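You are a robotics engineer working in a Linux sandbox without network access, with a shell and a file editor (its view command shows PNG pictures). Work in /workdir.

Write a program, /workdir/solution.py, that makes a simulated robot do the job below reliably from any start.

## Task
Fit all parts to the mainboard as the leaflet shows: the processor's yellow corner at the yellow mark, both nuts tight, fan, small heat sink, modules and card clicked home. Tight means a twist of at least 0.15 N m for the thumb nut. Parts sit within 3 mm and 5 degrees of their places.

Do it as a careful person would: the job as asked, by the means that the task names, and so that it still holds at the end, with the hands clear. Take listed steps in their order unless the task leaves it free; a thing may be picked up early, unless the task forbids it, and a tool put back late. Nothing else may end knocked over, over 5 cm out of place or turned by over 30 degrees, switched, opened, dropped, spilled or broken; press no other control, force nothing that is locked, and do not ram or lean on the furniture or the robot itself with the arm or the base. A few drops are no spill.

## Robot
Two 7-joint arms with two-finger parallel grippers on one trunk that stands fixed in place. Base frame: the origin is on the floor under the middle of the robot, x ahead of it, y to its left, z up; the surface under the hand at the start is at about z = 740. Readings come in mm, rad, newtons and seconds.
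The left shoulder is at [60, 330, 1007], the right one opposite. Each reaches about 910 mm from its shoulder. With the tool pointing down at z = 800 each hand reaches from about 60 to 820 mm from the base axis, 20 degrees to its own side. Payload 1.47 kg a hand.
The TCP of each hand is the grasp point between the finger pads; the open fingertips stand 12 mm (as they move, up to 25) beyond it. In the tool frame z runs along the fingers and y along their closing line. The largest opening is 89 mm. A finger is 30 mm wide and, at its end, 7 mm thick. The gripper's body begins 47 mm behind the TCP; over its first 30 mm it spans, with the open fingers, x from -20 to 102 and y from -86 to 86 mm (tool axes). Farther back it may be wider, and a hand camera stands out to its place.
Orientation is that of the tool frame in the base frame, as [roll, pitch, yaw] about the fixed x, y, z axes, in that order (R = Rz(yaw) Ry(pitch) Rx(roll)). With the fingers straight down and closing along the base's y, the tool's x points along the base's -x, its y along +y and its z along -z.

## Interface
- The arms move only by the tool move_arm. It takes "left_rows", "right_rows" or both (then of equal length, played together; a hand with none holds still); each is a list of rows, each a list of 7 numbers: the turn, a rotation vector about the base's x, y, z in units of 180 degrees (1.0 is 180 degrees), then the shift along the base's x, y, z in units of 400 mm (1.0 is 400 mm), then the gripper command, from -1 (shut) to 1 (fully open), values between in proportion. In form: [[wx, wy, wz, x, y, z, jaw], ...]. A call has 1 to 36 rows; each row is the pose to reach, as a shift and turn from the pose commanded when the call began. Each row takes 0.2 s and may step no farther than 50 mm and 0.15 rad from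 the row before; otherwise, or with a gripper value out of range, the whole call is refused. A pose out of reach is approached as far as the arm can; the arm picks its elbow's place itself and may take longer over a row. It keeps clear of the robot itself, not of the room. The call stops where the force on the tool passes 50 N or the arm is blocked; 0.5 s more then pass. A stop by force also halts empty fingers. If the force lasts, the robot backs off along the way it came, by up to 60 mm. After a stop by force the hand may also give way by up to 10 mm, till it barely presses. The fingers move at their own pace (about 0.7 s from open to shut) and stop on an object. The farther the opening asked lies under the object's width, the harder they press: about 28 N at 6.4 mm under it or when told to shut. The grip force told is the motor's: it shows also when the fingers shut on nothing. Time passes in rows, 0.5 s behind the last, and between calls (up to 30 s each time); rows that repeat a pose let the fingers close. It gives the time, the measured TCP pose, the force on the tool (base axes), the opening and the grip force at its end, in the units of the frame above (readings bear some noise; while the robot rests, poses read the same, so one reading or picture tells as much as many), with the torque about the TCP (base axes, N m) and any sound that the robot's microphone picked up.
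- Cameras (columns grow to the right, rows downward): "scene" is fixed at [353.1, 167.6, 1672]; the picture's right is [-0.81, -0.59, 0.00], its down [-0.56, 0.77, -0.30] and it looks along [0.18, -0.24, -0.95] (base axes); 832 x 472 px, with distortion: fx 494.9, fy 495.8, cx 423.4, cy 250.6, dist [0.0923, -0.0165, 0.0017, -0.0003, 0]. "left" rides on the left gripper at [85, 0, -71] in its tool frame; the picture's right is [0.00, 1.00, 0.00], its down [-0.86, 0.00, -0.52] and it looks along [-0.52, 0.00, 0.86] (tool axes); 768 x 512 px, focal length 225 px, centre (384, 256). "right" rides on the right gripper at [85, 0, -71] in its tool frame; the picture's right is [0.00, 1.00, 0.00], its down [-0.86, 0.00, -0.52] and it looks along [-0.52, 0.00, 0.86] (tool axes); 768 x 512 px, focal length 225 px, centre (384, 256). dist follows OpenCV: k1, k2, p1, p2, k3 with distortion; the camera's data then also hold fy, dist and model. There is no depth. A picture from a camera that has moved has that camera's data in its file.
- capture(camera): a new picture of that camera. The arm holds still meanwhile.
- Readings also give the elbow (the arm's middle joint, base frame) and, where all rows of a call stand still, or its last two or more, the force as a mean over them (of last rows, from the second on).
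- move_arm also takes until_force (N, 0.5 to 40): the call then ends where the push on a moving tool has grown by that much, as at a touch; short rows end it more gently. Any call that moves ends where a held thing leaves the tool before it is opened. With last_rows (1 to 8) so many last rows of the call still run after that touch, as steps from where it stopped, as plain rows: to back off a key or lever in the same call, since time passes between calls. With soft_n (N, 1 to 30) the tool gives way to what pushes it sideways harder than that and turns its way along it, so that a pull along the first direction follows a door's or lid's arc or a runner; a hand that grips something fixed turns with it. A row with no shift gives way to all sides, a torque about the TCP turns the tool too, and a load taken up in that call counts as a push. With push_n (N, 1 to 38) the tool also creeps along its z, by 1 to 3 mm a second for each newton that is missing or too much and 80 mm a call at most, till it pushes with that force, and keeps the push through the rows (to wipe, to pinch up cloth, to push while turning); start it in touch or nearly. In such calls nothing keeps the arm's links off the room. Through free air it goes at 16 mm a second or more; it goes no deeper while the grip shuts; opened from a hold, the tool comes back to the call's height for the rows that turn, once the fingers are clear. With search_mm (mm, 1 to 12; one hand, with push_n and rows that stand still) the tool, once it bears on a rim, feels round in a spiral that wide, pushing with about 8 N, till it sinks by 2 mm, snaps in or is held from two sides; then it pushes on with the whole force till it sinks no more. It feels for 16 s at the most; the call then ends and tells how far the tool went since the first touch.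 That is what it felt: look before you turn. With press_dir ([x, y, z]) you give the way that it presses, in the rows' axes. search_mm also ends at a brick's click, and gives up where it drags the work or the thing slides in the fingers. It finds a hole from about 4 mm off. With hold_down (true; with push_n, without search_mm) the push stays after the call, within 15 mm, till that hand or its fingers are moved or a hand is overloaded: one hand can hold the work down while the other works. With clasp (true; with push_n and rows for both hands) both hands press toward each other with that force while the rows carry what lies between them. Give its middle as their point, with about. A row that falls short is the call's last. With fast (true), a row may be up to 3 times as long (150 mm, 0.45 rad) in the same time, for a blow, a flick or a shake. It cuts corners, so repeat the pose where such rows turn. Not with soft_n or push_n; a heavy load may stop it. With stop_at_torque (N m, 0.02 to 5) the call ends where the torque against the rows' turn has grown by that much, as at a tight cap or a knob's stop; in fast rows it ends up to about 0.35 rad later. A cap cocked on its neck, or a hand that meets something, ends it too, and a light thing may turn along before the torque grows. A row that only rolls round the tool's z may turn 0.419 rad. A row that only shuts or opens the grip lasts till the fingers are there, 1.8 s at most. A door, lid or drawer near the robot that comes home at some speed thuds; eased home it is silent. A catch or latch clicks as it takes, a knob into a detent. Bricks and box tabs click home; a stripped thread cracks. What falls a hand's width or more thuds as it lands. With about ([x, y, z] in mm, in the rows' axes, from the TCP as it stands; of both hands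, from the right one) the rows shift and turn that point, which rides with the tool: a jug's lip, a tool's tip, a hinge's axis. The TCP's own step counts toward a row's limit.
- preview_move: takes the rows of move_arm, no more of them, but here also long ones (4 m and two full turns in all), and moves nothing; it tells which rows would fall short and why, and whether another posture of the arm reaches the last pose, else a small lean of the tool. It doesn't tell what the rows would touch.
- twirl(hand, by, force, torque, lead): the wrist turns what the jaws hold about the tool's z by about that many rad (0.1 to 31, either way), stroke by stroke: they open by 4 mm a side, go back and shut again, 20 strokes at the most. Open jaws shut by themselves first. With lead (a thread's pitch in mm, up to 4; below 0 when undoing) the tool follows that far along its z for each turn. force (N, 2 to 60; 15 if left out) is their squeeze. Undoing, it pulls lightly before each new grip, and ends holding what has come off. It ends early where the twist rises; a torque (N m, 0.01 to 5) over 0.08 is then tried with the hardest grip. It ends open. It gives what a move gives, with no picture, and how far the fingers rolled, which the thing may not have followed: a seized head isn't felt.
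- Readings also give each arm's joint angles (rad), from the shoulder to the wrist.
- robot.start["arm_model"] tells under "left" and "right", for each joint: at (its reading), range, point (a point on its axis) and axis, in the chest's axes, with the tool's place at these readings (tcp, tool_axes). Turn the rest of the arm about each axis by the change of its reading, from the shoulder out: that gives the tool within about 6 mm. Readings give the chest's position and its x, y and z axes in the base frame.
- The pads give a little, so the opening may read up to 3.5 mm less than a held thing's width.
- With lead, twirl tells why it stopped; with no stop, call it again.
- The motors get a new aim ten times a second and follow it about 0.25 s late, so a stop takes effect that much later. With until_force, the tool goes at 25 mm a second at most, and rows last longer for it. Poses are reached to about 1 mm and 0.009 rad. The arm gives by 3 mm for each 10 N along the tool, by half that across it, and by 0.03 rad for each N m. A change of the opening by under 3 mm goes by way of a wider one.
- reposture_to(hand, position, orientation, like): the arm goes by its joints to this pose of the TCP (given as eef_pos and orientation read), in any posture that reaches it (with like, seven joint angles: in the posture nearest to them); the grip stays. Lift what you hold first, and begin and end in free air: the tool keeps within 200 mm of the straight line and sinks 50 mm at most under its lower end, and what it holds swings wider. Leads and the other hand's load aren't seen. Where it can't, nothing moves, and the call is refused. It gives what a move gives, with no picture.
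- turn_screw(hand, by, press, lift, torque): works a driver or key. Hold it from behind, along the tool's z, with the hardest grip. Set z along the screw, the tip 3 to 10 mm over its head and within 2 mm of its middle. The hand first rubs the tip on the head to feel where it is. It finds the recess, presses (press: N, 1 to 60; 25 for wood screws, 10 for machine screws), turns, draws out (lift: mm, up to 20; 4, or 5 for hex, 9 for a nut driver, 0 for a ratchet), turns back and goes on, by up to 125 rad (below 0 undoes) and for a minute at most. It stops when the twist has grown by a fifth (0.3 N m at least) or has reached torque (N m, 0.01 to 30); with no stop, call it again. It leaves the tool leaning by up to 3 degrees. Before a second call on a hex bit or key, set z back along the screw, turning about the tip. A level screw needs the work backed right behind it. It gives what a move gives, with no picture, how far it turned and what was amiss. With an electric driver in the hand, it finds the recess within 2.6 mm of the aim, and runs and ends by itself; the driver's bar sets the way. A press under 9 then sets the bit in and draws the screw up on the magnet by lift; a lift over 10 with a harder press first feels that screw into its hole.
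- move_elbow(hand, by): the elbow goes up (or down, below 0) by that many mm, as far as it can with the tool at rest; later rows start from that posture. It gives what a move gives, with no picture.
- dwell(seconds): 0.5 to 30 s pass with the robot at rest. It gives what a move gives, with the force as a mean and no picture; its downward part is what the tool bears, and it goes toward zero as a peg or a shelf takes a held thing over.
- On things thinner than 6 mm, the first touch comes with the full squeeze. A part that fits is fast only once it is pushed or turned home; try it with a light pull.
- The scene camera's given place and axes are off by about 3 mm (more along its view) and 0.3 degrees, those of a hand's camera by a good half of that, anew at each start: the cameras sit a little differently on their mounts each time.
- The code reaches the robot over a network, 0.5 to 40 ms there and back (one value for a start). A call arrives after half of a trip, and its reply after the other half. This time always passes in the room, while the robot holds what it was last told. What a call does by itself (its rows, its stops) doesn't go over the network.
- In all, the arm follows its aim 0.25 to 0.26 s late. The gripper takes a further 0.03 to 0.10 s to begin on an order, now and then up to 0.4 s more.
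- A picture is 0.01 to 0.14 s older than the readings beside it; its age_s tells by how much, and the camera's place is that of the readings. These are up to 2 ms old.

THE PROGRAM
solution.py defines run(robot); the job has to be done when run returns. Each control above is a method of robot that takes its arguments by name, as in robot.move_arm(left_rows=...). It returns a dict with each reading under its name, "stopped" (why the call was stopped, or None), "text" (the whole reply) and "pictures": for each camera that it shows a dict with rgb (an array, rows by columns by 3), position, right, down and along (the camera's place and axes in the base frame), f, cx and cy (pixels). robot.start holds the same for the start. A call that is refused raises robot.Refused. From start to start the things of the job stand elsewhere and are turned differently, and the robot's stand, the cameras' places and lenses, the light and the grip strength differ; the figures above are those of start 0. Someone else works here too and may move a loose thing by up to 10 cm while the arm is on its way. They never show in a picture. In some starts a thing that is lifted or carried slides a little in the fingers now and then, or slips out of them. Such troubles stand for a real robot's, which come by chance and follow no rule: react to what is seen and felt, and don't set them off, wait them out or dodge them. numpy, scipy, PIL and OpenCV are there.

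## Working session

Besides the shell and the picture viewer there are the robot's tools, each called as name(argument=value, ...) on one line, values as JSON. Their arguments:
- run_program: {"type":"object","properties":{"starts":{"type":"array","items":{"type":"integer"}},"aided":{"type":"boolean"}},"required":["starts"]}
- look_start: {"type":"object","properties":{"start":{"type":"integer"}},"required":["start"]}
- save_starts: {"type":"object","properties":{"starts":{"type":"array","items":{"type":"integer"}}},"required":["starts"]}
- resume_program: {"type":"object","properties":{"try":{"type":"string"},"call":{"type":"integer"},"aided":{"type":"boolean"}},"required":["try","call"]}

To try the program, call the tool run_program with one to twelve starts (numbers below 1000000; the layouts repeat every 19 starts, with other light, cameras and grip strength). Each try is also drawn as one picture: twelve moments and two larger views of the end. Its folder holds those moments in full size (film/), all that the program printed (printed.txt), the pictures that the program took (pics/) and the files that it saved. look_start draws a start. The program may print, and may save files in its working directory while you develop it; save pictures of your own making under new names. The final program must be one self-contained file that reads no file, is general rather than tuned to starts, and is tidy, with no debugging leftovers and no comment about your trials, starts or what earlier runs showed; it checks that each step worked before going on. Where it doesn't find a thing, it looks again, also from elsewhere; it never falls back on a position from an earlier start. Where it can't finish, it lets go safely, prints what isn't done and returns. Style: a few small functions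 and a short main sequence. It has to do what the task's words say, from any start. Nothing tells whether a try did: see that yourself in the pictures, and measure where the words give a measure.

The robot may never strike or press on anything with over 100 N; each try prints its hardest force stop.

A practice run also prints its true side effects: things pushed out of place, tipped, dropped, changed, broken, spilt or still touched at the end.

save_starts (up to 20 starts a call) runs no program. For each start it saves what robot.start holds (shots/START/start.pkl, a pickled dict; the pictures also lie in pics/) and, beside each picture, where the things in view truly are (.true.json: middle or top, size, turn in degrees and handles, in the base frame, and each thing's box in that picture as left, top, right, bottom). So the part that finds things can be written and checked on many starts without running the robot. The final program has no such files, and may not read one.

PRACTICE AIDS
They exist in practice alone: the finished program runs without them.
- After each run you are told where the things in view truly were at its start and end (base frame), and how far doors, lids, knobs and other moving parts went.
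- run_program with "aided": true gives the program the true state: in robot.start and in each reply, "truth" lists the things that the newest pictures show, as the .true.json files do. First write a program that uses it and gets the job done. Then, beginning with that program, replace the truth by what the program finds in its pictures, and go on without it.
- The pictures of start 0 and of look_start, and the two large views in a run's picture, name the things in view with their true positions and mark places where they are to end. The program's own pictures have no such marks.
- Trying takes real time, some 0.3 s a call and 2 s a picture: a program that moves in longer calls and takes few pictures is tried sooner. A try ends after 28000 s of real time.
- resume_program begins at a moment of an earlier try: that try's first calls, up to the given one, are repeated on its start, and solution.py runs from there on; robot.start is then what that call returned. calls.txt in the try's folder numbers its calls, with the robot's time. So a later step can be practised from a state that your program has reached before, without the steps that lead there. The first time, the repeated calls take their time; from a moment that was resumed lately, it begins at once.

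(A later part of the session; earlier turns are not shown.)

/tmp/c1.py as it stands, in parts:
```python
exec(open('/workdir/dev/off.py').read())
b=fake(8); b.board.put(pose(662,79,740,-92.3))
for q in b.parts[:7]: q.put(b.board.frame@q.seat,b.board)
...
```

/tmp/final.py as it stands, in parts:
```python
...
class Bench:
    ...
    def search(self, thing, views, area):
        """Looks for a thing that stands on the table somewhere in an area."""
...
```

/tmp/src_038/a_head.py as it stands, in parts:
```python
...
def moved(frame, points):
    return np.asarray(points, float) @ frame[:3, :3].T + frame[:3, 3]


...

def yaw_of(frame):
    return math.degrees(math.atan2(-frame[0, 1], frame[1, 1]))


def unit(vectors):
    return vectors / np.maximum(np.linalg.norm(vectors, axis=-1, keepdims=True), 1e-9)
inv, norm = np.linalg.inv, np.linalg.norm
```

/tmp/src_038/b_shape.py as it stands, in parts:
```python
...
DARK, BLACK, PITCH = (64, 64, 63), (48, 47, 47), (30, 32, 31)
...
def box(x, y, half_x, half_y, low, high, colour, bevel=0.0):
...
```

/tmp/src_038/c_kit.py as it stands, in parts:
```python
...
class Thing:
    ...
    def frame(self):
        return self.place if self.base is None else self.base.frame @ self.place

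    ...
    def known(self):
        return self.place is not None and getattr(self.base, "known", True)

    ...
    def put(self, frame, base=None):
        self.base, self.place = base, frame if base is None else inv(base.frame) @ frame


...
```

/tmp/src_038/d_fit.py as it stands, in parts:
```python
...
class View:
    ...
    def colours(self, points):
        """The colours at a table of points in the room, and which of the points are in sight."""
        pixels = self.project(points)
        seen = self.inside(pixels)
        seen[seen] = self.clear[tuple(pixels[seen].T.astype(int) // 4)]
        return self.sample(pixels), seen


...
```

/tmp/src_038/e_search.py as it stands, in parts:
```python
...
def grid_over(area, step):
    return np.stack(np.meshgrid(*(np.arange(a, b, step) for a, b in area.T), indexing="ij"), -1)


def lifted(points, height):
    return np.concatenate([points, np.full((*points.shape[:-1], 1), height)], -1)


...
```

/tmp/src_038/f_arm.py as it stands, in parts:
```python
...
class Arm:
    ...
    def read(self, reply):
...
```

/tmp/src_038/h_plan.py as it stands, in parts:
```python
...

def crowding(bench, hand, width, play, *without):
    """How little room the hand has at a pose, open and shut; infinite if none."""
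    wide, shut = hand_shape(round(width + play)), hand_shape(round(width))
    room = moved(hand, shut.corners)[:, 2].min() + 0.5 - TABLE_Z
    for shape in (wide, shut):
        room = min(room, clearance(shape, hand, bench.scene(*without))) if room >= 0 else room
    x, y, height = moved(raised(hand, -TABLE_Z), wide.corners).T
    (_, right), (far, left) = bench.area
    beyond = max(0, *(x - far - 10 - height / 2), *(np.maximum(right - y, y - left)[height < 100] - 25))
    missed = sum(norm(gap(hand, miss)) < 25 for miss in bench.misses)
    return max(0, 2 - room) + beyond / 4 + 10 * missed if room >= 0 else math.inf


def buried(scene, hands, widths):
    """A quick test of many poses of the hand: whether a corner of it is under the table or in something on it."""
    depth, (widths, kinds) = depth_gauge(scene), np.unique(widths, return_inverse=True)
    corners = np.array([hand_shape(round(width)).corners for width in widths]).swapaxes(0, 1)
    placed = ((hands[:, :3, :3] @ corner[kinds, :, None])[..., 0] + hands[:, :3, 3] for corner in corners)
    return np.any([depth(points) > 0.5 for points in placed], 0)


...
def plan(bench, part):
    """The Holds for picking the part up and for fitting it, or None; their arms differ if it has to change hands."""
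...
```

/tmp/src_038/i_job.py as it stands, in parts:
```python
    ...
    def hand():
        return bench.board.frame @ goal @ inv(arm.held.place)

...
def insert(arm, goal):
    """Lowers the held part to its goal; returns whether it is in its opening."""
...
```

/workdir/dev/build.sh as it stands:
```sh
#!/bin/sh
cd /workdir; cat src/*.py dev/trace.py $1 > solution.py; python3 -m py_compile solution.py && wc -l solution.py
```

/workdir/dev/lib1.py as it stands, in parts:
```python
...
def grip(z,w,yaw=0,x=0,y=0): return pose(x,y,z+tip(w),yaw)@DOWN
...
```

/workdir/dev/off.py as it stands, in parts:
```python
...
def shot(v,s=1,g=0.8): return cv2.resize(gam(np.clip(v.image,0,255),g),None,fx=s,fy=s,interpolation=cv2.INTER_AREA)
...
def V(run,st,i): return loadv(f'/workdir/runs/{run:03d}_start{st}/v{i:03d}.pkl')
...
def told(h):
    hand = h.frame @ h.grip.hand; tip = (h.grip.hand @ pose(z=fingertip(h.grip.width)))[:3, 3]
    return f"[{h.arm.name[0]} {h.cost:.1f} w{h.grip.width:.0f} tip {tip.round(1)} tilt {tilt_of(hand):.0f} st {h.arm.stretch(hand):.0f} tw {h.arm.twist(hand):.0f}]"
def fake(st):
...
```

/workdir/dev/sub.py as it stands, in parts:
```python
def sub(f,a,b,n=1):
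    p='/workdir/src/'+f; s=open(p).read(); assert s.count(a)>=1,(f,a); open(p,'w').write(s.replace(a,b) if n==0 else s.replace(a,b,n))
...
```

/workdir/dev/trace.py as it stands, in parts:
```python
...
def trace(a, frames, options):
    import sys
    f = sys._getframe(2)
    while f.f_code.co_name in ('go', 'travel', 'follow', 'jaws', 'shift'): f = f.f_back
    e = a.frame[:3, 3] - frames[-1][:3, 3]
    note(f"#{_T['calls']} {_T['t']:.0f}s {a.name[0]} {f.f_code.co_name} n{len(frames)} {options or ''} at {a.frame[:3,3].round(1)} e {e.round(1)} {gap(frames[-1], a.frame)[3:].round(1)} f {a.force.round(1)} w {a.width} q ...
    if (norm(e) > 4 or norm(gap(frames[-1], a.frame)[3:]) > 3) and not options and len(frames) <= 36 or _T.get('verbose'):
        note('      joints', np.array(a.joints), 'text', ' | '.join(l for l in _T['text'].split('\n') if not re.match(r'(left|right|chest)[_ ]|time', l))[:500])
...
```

View /tmp/c255.png

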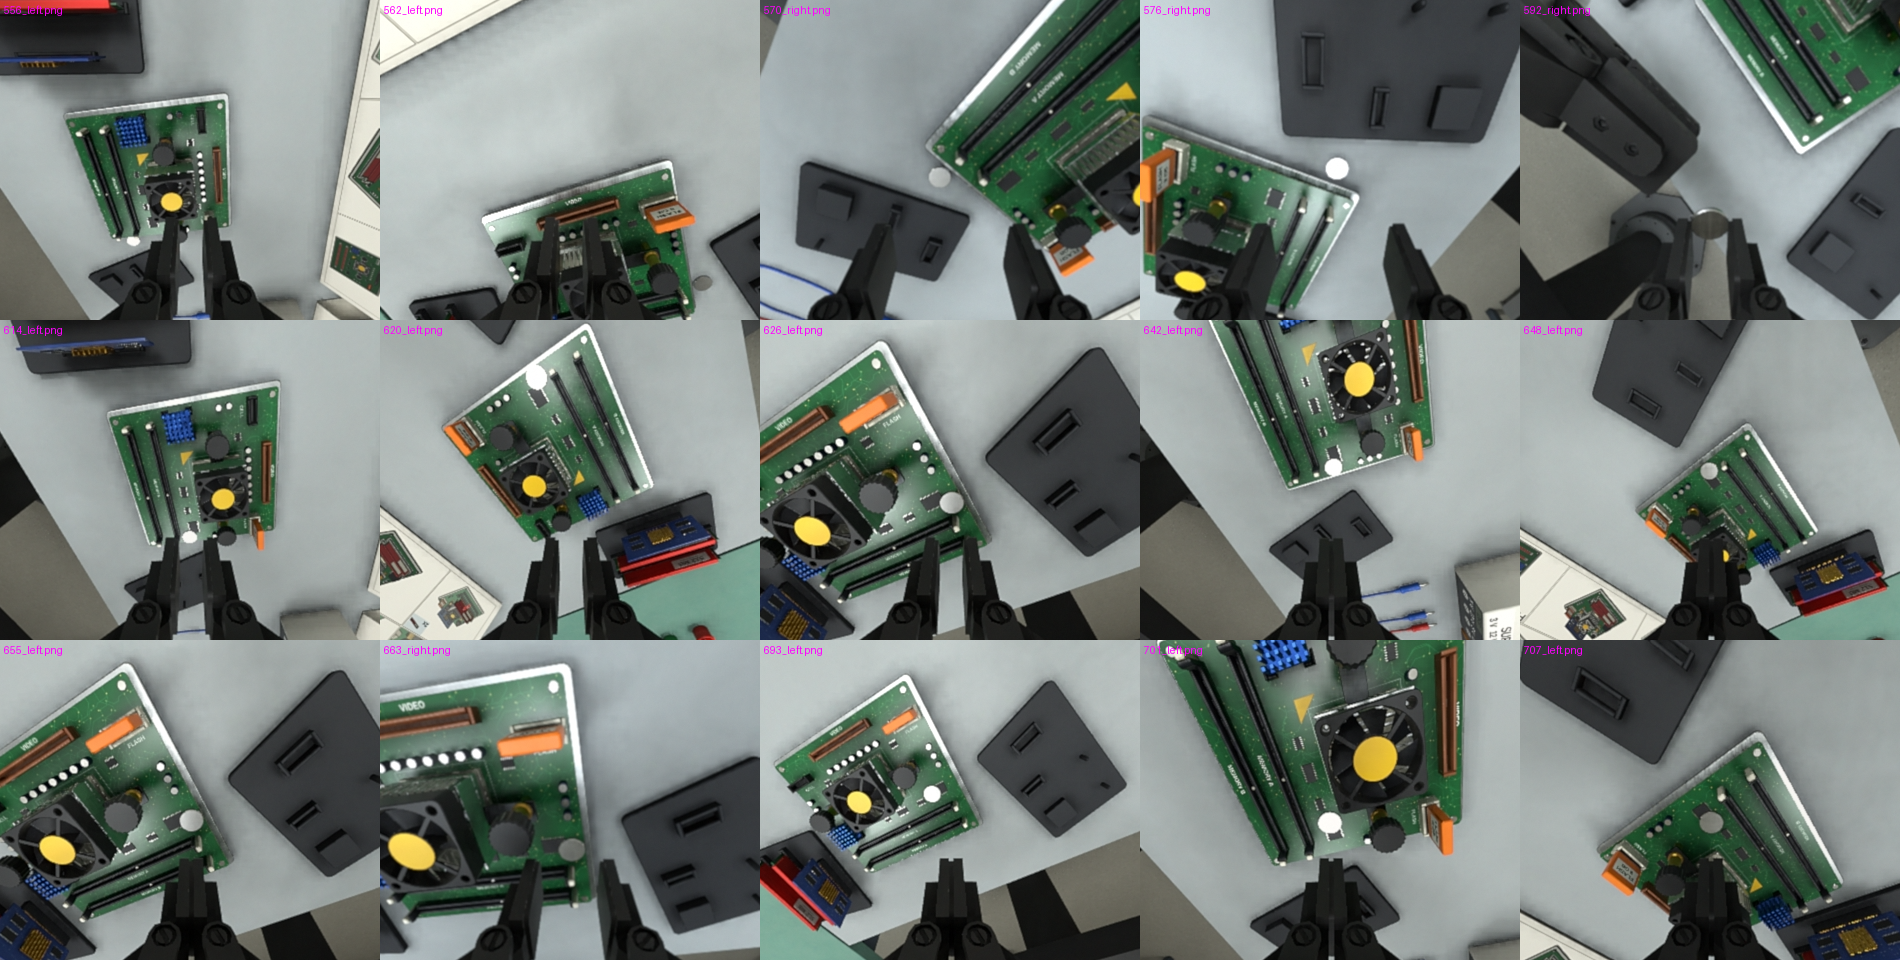

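```bash
cd /workdir; export OMP_NUM_THREADS=1; cat > /tmp/c2.py <<'E'
exec(open('/workdir/dev/off.py').read())
for st in (243,252):
  vs=[V(36,st,i) for i in (8,9,10)]; last=V(36,st,11); B=known(last)['mainboard']
  for v in vs: v.camera=v.hand@last.d['mount']
  for name,area in (('chip',[[50,-29],[74,-11]]),('text',[[-16,-60],[16,-51]]),('mark',[[-40,-22],[-24,-12]])):
    g=grid_over(np.array(area,float),0.4); sc=[]
    zs=np.arange(13.5,19,0.25)
    for z in zs:
        c=[v.colours(moved(B,lifted(g,z)))[0] for v in (vs[0],vs[2])]; c=[(a-a.mean((0,1))).ravel() for a in c]; sc.append(c[0]@c[1]/norm(c[0])/norm(c[1]))
    print(st,last.d['name'],vs[0].d['name'],name,zs[np.argmax(sc)],round(max(sc),2))
M=np.hstack([cv2.resize(shot(V(36,244,i)),None,fx=.85,fy=.85) for i in (14,1)]); Image.fromarray(M.astype(np.uint8)).save('/tmp/l16.png')
E
cat > /tmp/c3.py <<'E'
exec(open('/workdir/dev/off.py').read())
def note(*a): pass
src=open('/workdir/src/h_plan.py').read(); a=src.index('def crowding'); body=src[a:src.index('def buried')]
for st in range(19):
  b=fake(st)
  for k,p in enumerate(b.parts[:6]):
    if k in (1,4,5):
        r=[]
        for d in ('4','2'):
            exec(body.replace('beyond / 4','beyond / '+d)); r.append(plan(b,p))
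        if r[0][0].arm is not r[1][0].arm or norm(r[0][0].frame@r[0][0].grip.hand-r[1][0].frame@r[1][0].grip.hand)>.01:
            print(st,p.name[:5],*[told(h) for h in r[0]],'\n     ->',*[told(h) for h in r[1]],flush=True)
    p.put(b.board.frame@p.seat,b.board)
E
sed 's#^b=fake(8)#_s=open("/workdir/src/c_kit.py").read(); exec(_s.replace("box(62, -20, 9, 6.2, 15.5, 17, DARK)","box(62, -20, 9, 6.2, 15.2, 15.7, DARK)")); b=fake(8)#' /tmp/c1.py > /tmp/c4.py
( (timeout 30 python3 /tmp/c2.py; timeout 40 python3 /tmp/c4.py | head -20) > /tmp/o1 2>&1 & timeout 70 python3 /tmp/c3.py > /tmp/o3 2>&1; wait); cut -c1-200 /tmp/o1 /tmp/o3
```

```text
243 right right chip 16.0 0.55
243 right right text 15.25 0.79
243 right right mark 15.5 0.89
252 right right chip 16.25 0.41
252 right right text 15.5 0.74
252 right right mark 15.5 0.86
[ 52.88 -20.89  17.     1.  ]
  plan clock cell 44.8 [r 20.6 w20 tip [10.8  0.   6.6] tilt 30 st 509 tw 50] [l 9.4 w3 tip [-14.1 -11.3   0. ] tilt 0 st 609 tw -78]
(Hold(cost=np.float64(20.572122624585077), arm=<__main__.Arm object at 0x7febeb899e80>, grip=Grip(cost=np.float64(12.99431429980381), hand=array([[ 0.87,  0.  ,  0.5 , -1.72],
       [ 0.  , -1.  ,  0.  ,  0.  ],
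       [ 0.5 ,  0.  , -0.87, 28.21],
       [ 0.  ,  0.  ,  0.  ,  1.  ]]), width=np.float64(20.0)), frame=array([[  1.,   0.,   0., 639.],
       [  0.,   1.,   0.,  27.],
       [  0.,   0.,   1., 757.],
       [  0.,   0.,   0.,   1.]])), Hold(cost=np.float64(9.396355962257626), arm=<__main__.Arm object at 0x7febeb70d6d0>, grip=Grip(cost=np.float64(5.989381320642474), hand=array([[  0.71,   0.  ,   0
       [  0.71,  -0.  ,  -0.71,   6.  ],
       [ -0.  ,   1.  ,  -0.  ,   0.  ],
       [  0.  ,   0.  ,   0.  ,   1.  ]]), width=np.float64(3.000000000000003)), frame=array([[ -0.03,  -0.03,  -1.  , 722.68],
       [ -0.71,  -0.71,   0.04, 144.62],
       [ -0.71,   0.71,   0.  , 767.7 ],
       [  0.  ,   0.  ,   0.  ,   1.  ]]))) 5.31906270980835
60 0 -7 [1.2 1.2 1.2 inf] [4.4 3.4] 3.5
60 180 -7 [1.2 1.2 1.2 inf] [3.1 3.4] 3.5
90 0 7 [1.2 1.2 1.2 1.2] [3.9 3.1] -2.4
90 180 7 [1.2 1.2 1.2 1.2] [3.2 3.7] -2.4
105 0 7 [1.2 1.2 1.2 inf] [3.7 3. ] -0.2
0 fan [l 5.6 w50 tip [0. 0. 2.] tilt 0 st 613 tw -87] [l 4.0 w50 tip [0. 0. 2.] tilt 0 st 476 tw 48] 
     -> [l 6.4 w50 tip [0. 0. 5.] tilt 0 st 613 tw -87] [l 4.2 w50 tip [0. 0. 5.] tilt 0 st 476 tw 48]
2 fan [l 5.7 w50 tip [0. 0. 2.] tilt 0 st 612 tw -65] [l 4.5 w50 tip [0. 0. 2.] tilt 0 st 560 tw -61] 
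     -> [l 6.8 w50 tip [0. 0. 5.] tilt 0 st 612 tw -65] [l 4.7 w50 tip [0. 0. 5.] tilt 0 st 560 tw -61]
4 large [r 6.3 w52 tip [0.  0.  7.6] tilt 0 st 564 tw 11] [r 3.7 w52 tip [0.  0.  7.6] tilt 0 st 538 tw -65] 
     -> [r 6.4 w52 tip [0.  0.  7.6] tilt 0 st 564 tw -79] [r 6.0 w52 tip [0.  0.  7.6] tilt 0 st 538 tw 25]
6 fan [l 5.9 w50 tip [0. 0. 2.] tilt 0 st 619 tw -71] [l 4.6 w50 tip [0. 0. 2.] tilt 0 st 590 tw -53] 
     -> [l 7.2 w50 tip [0. 0. 5.] tilt 0 st 619 tw -71] [l 4.8 w50 tip [0. 0. 5.] tilt 0 st 590 tw -53]
7 fan [l 5.8 w50 tip [0. 0. 2.] tilt 0 st 585 tw -82] [l 4.6 w50 tip [0. 0. 2.] tilt 0 st 584 tw -57] 
     -> [l 6.9 w50 tip [0. 0. 5.] tilt 0 st 585 tw -82] [l 4.8 w50 tip [0. 0. 5.] tilt 0 st 585 tw -57]
11 fan [l 6.0 w50 tip [0. 0. 2.] tilt 0 st 630 tw -34] [l 4.9 w50 tip [0. 0. 2.] tilt 0 st 620 tw -61] 
     -> [l 7.5 w50 tip [0. 0. 5.] tilt 0 st 630 tw -34] [l 5.0 w50 tip [0. 0. 5.] tilt 0 st 620 tw -61]
15 fan [l 5.7 w50 tip [0. 0. 2.] tilt 0 st 591 tw -83] [l 4.5 w50 tip [0. 0. 2.] tilt 0 st 556 tw -50] 
     -> [l 6.8 w50 tip [0. 0. 5.] tilt 0 st 591 tw -83] [l 4.6 w50 tip [0. 0. 5.] tilt 0 st 556 tw -50]
16 large [r 7.1 w52 tip [0.  0.  7.6] tilt 0 st 551 tw 24] [r 3.8 w52 tip [0.  0.  7.6] tilt 0 st 574 tw -53] 
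     -> [r 6.3 w52 tip [0.  0.  7.6] tilt 0 st 551 tw -66] [r 6.2 w52 tip [0.  0.  7.6] tilt 0 st 574 tw 37]
```

View /tmp/l16.png

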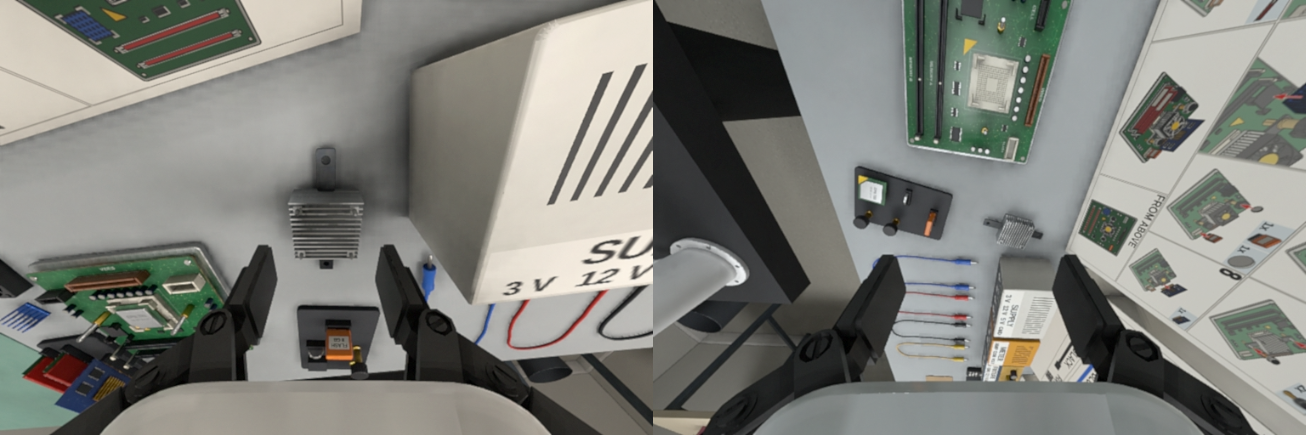

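```bash
cd /workdir; export OMP_NUM_THREADS=1; sed -i "s#for d in ('4','2'):#for d in ('4','4 + 3 * (beyond > 10)'):#; s#/workdir/src/h_plan.py#/tmp/src_038/h_plan.py#; s#b.parts\[:6\]#b.parts#; s#if k in (1,4,5)#if 1#; s#for st in range(19)#for st in range(int(sys.argv[1]),19,2)#" /tmp/c3.py
python3 - <<'E'
import sys; sys.path.insert(0,'dev')
from sub import sub
sub('c_kit.py','box(62, -20, 9, 6.2, 15.5, 17, DARK)','box(62, -20, 9, 6.2, 15.3, 15.9, DARK)')
sub('h_plan.py','beyond / 4 + 10 * missed','beyond / 4 + 3 * (beyond > 10) + 10 * missed')
E
(timeout 120 python3 /tmp/c3.py 0 > /tmp/o1 2>&1 & timeout 120 python3 /tmp/c3.py 1 > /tmp/o3 2>&1; wait); cut -c1-160 /tmp/o1 /tmp/o3; timeout 30 python3 /tmp/c1.py | grep -E "^  plan|^[0-9]" | head -6
```

```text
4 large [r 6.3 w52 tip [0.  0.  7.6] tilt 0 st 564 tw 11] [r 3.7 w52 tip [0.  0.  7.6] tilt 0 st 538 tw -65] 
     -> [r 6.4 w52 tip [0.  0.  7.6] tilt 0 st 564 tw -79] [r 6.0 w52 tip [0.  0.  7.6] tilt 0 st 538 tw 25]
  plan clock cell 80.0
60 0 -7 [1.4 1.4 1.4 inf] [4.4 3.4] 3.5
60 180 -7 [1.4 1.4 1.4 inf] [3.1 3.4] 3.5
90 0 7 [1.4 1.4 1.4 1.4] [3.9 3.1] -2.4
90 180 7 [1.4 1.4 1.4 1.4] [3.2 3.7] -2.4
105 0 7 [1.4 1.4 1.4 inf] [3.7 3. ] -0.2
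```

```bash
cd /workdir; export OMP_NUM_THREADS=1; python3 - <<'E'
import sys; sys.path.insert(0,'dev')
from sub import sub
sub('c_kit.py','box(62, -20, 9, 6.2, 15.3, 15.9, DARK)','box(62, -20, 9, 6.2, 15.2, 15.7, DARK)')
E
(timeout 100 python3 /tmp/c3.py 12 > /tmp/o1 2>&1; echo rc $? >> /tmp/o1) & (timeout 100 python3 /tmp/c3.py 13 > /tmp/o3 2>&1; echo rc $? >> /tmp/o3); wait; cut -c1-160 /tmp/o1 /tmp/o3; python3 dev/final.py; cp solution.py /tmp/final_039.py; python3 - <<'E'
import ast,re,collections
s=open('/workdir/solution.py').read(); t=ast.parse(s)
words=collections.Counter(re.findall(r'[A-Za-z_]\w*',s))
defs=[n.name for n in ast.walk(t) if isinstance(n,(ast.FunctionDef,ast.ClassDef))]+[n.id for n in ast.walk(t) if isinstance(n,ast.Name) and isinstance(n.ctx,ast.Store)]+[(a.asname or a.name) for n in ast.walk(t) if isinstance(n,(ast.Import,ast.ImportFrom)) for a in n.names]
print('unused:',[d for d in set(defs) if words[d]<2])
print('suspect:',[l for l in s.split('\n') if re.search(r'open\(|truth|pickle|debug|trial|/tmp|layout|imwrite',l)])
E
diff /tmp/final_038.py solution.py
```

```text
16 large [r 7.1 w52 tip [0.  0.  7.6] tilt 0 st 551 tw 24] [r 3.8 w52 tip [0.  0.  7.6] tilt 0 st 574 tw -53] 
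     -> [r 6.3 w52 tip [0.  0.  7.6] tilt 0 st 551 tw -66] [r 6.2 w52 tip [0.  0.  7.6] tilt 0 st 574 tw 37]
rc 0
rc 0
1750 lines; longest 120 ; over 120: 0
unused: ['__post_init__', 'yaw_of']
suspect: []
203c203
<      box(-66, -15, 11, 11, 15.5, 17, DARK), box(62, -20, 9, 6.2, 15.5, 17, DARK),
---
>      box(-66, -15, 11, 11, 15.5, 17, DARK), box(62, -20, 9, 6.2, 15.2, 15.7, DARK),
1257c1257
<     return max(0, 2 - room) + beyond / 4 + 10 * missed if room >= 0 else math.inf
---
>     return max(0, 2 - room) + beyond / 4 + 3 * (beyond > 10) + 10 * missed if room >= 0 else math.inf
```

```bash
cd /workdir; python3 - <<'E'
import sys; sys.path.insert(0,'dev')
from sub import sub
f='''def yaw_of(frame):
    return math.degrees(math.atan2(-frame[0, 1], frame[1, 1]))


'''
sub('a_head.py',f,'')
for p in ('dev/trace.py','dev/off.py'): open(p,'a').write('\n'+f)
E
python3 dev/final.py; cp solution.py /tmp/final_039.py; python3 - <<'E'
import re,ast,builtins,symtable
s=open('/workdir/solution.py').read(); print('triple blanks',len(re.findall(r'\n\n\n\n',s)))
g={}; exec(s,g)
def walk(t):
    yield from (x.get_name() for x in t.get_symbols() if x.is_global() and x.is_referenced())
    for c in t.get_children(): yield from walk(c)
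print('undefined',{n for n in walk(symtable.symtable(s,'s','exec')) if n not in g and not hasattr(builtins,n)})
E
```

```text
1746 lines; longest 120 ; over 120: 0
triple blanks 0
undefined {'x', 'y'}
```

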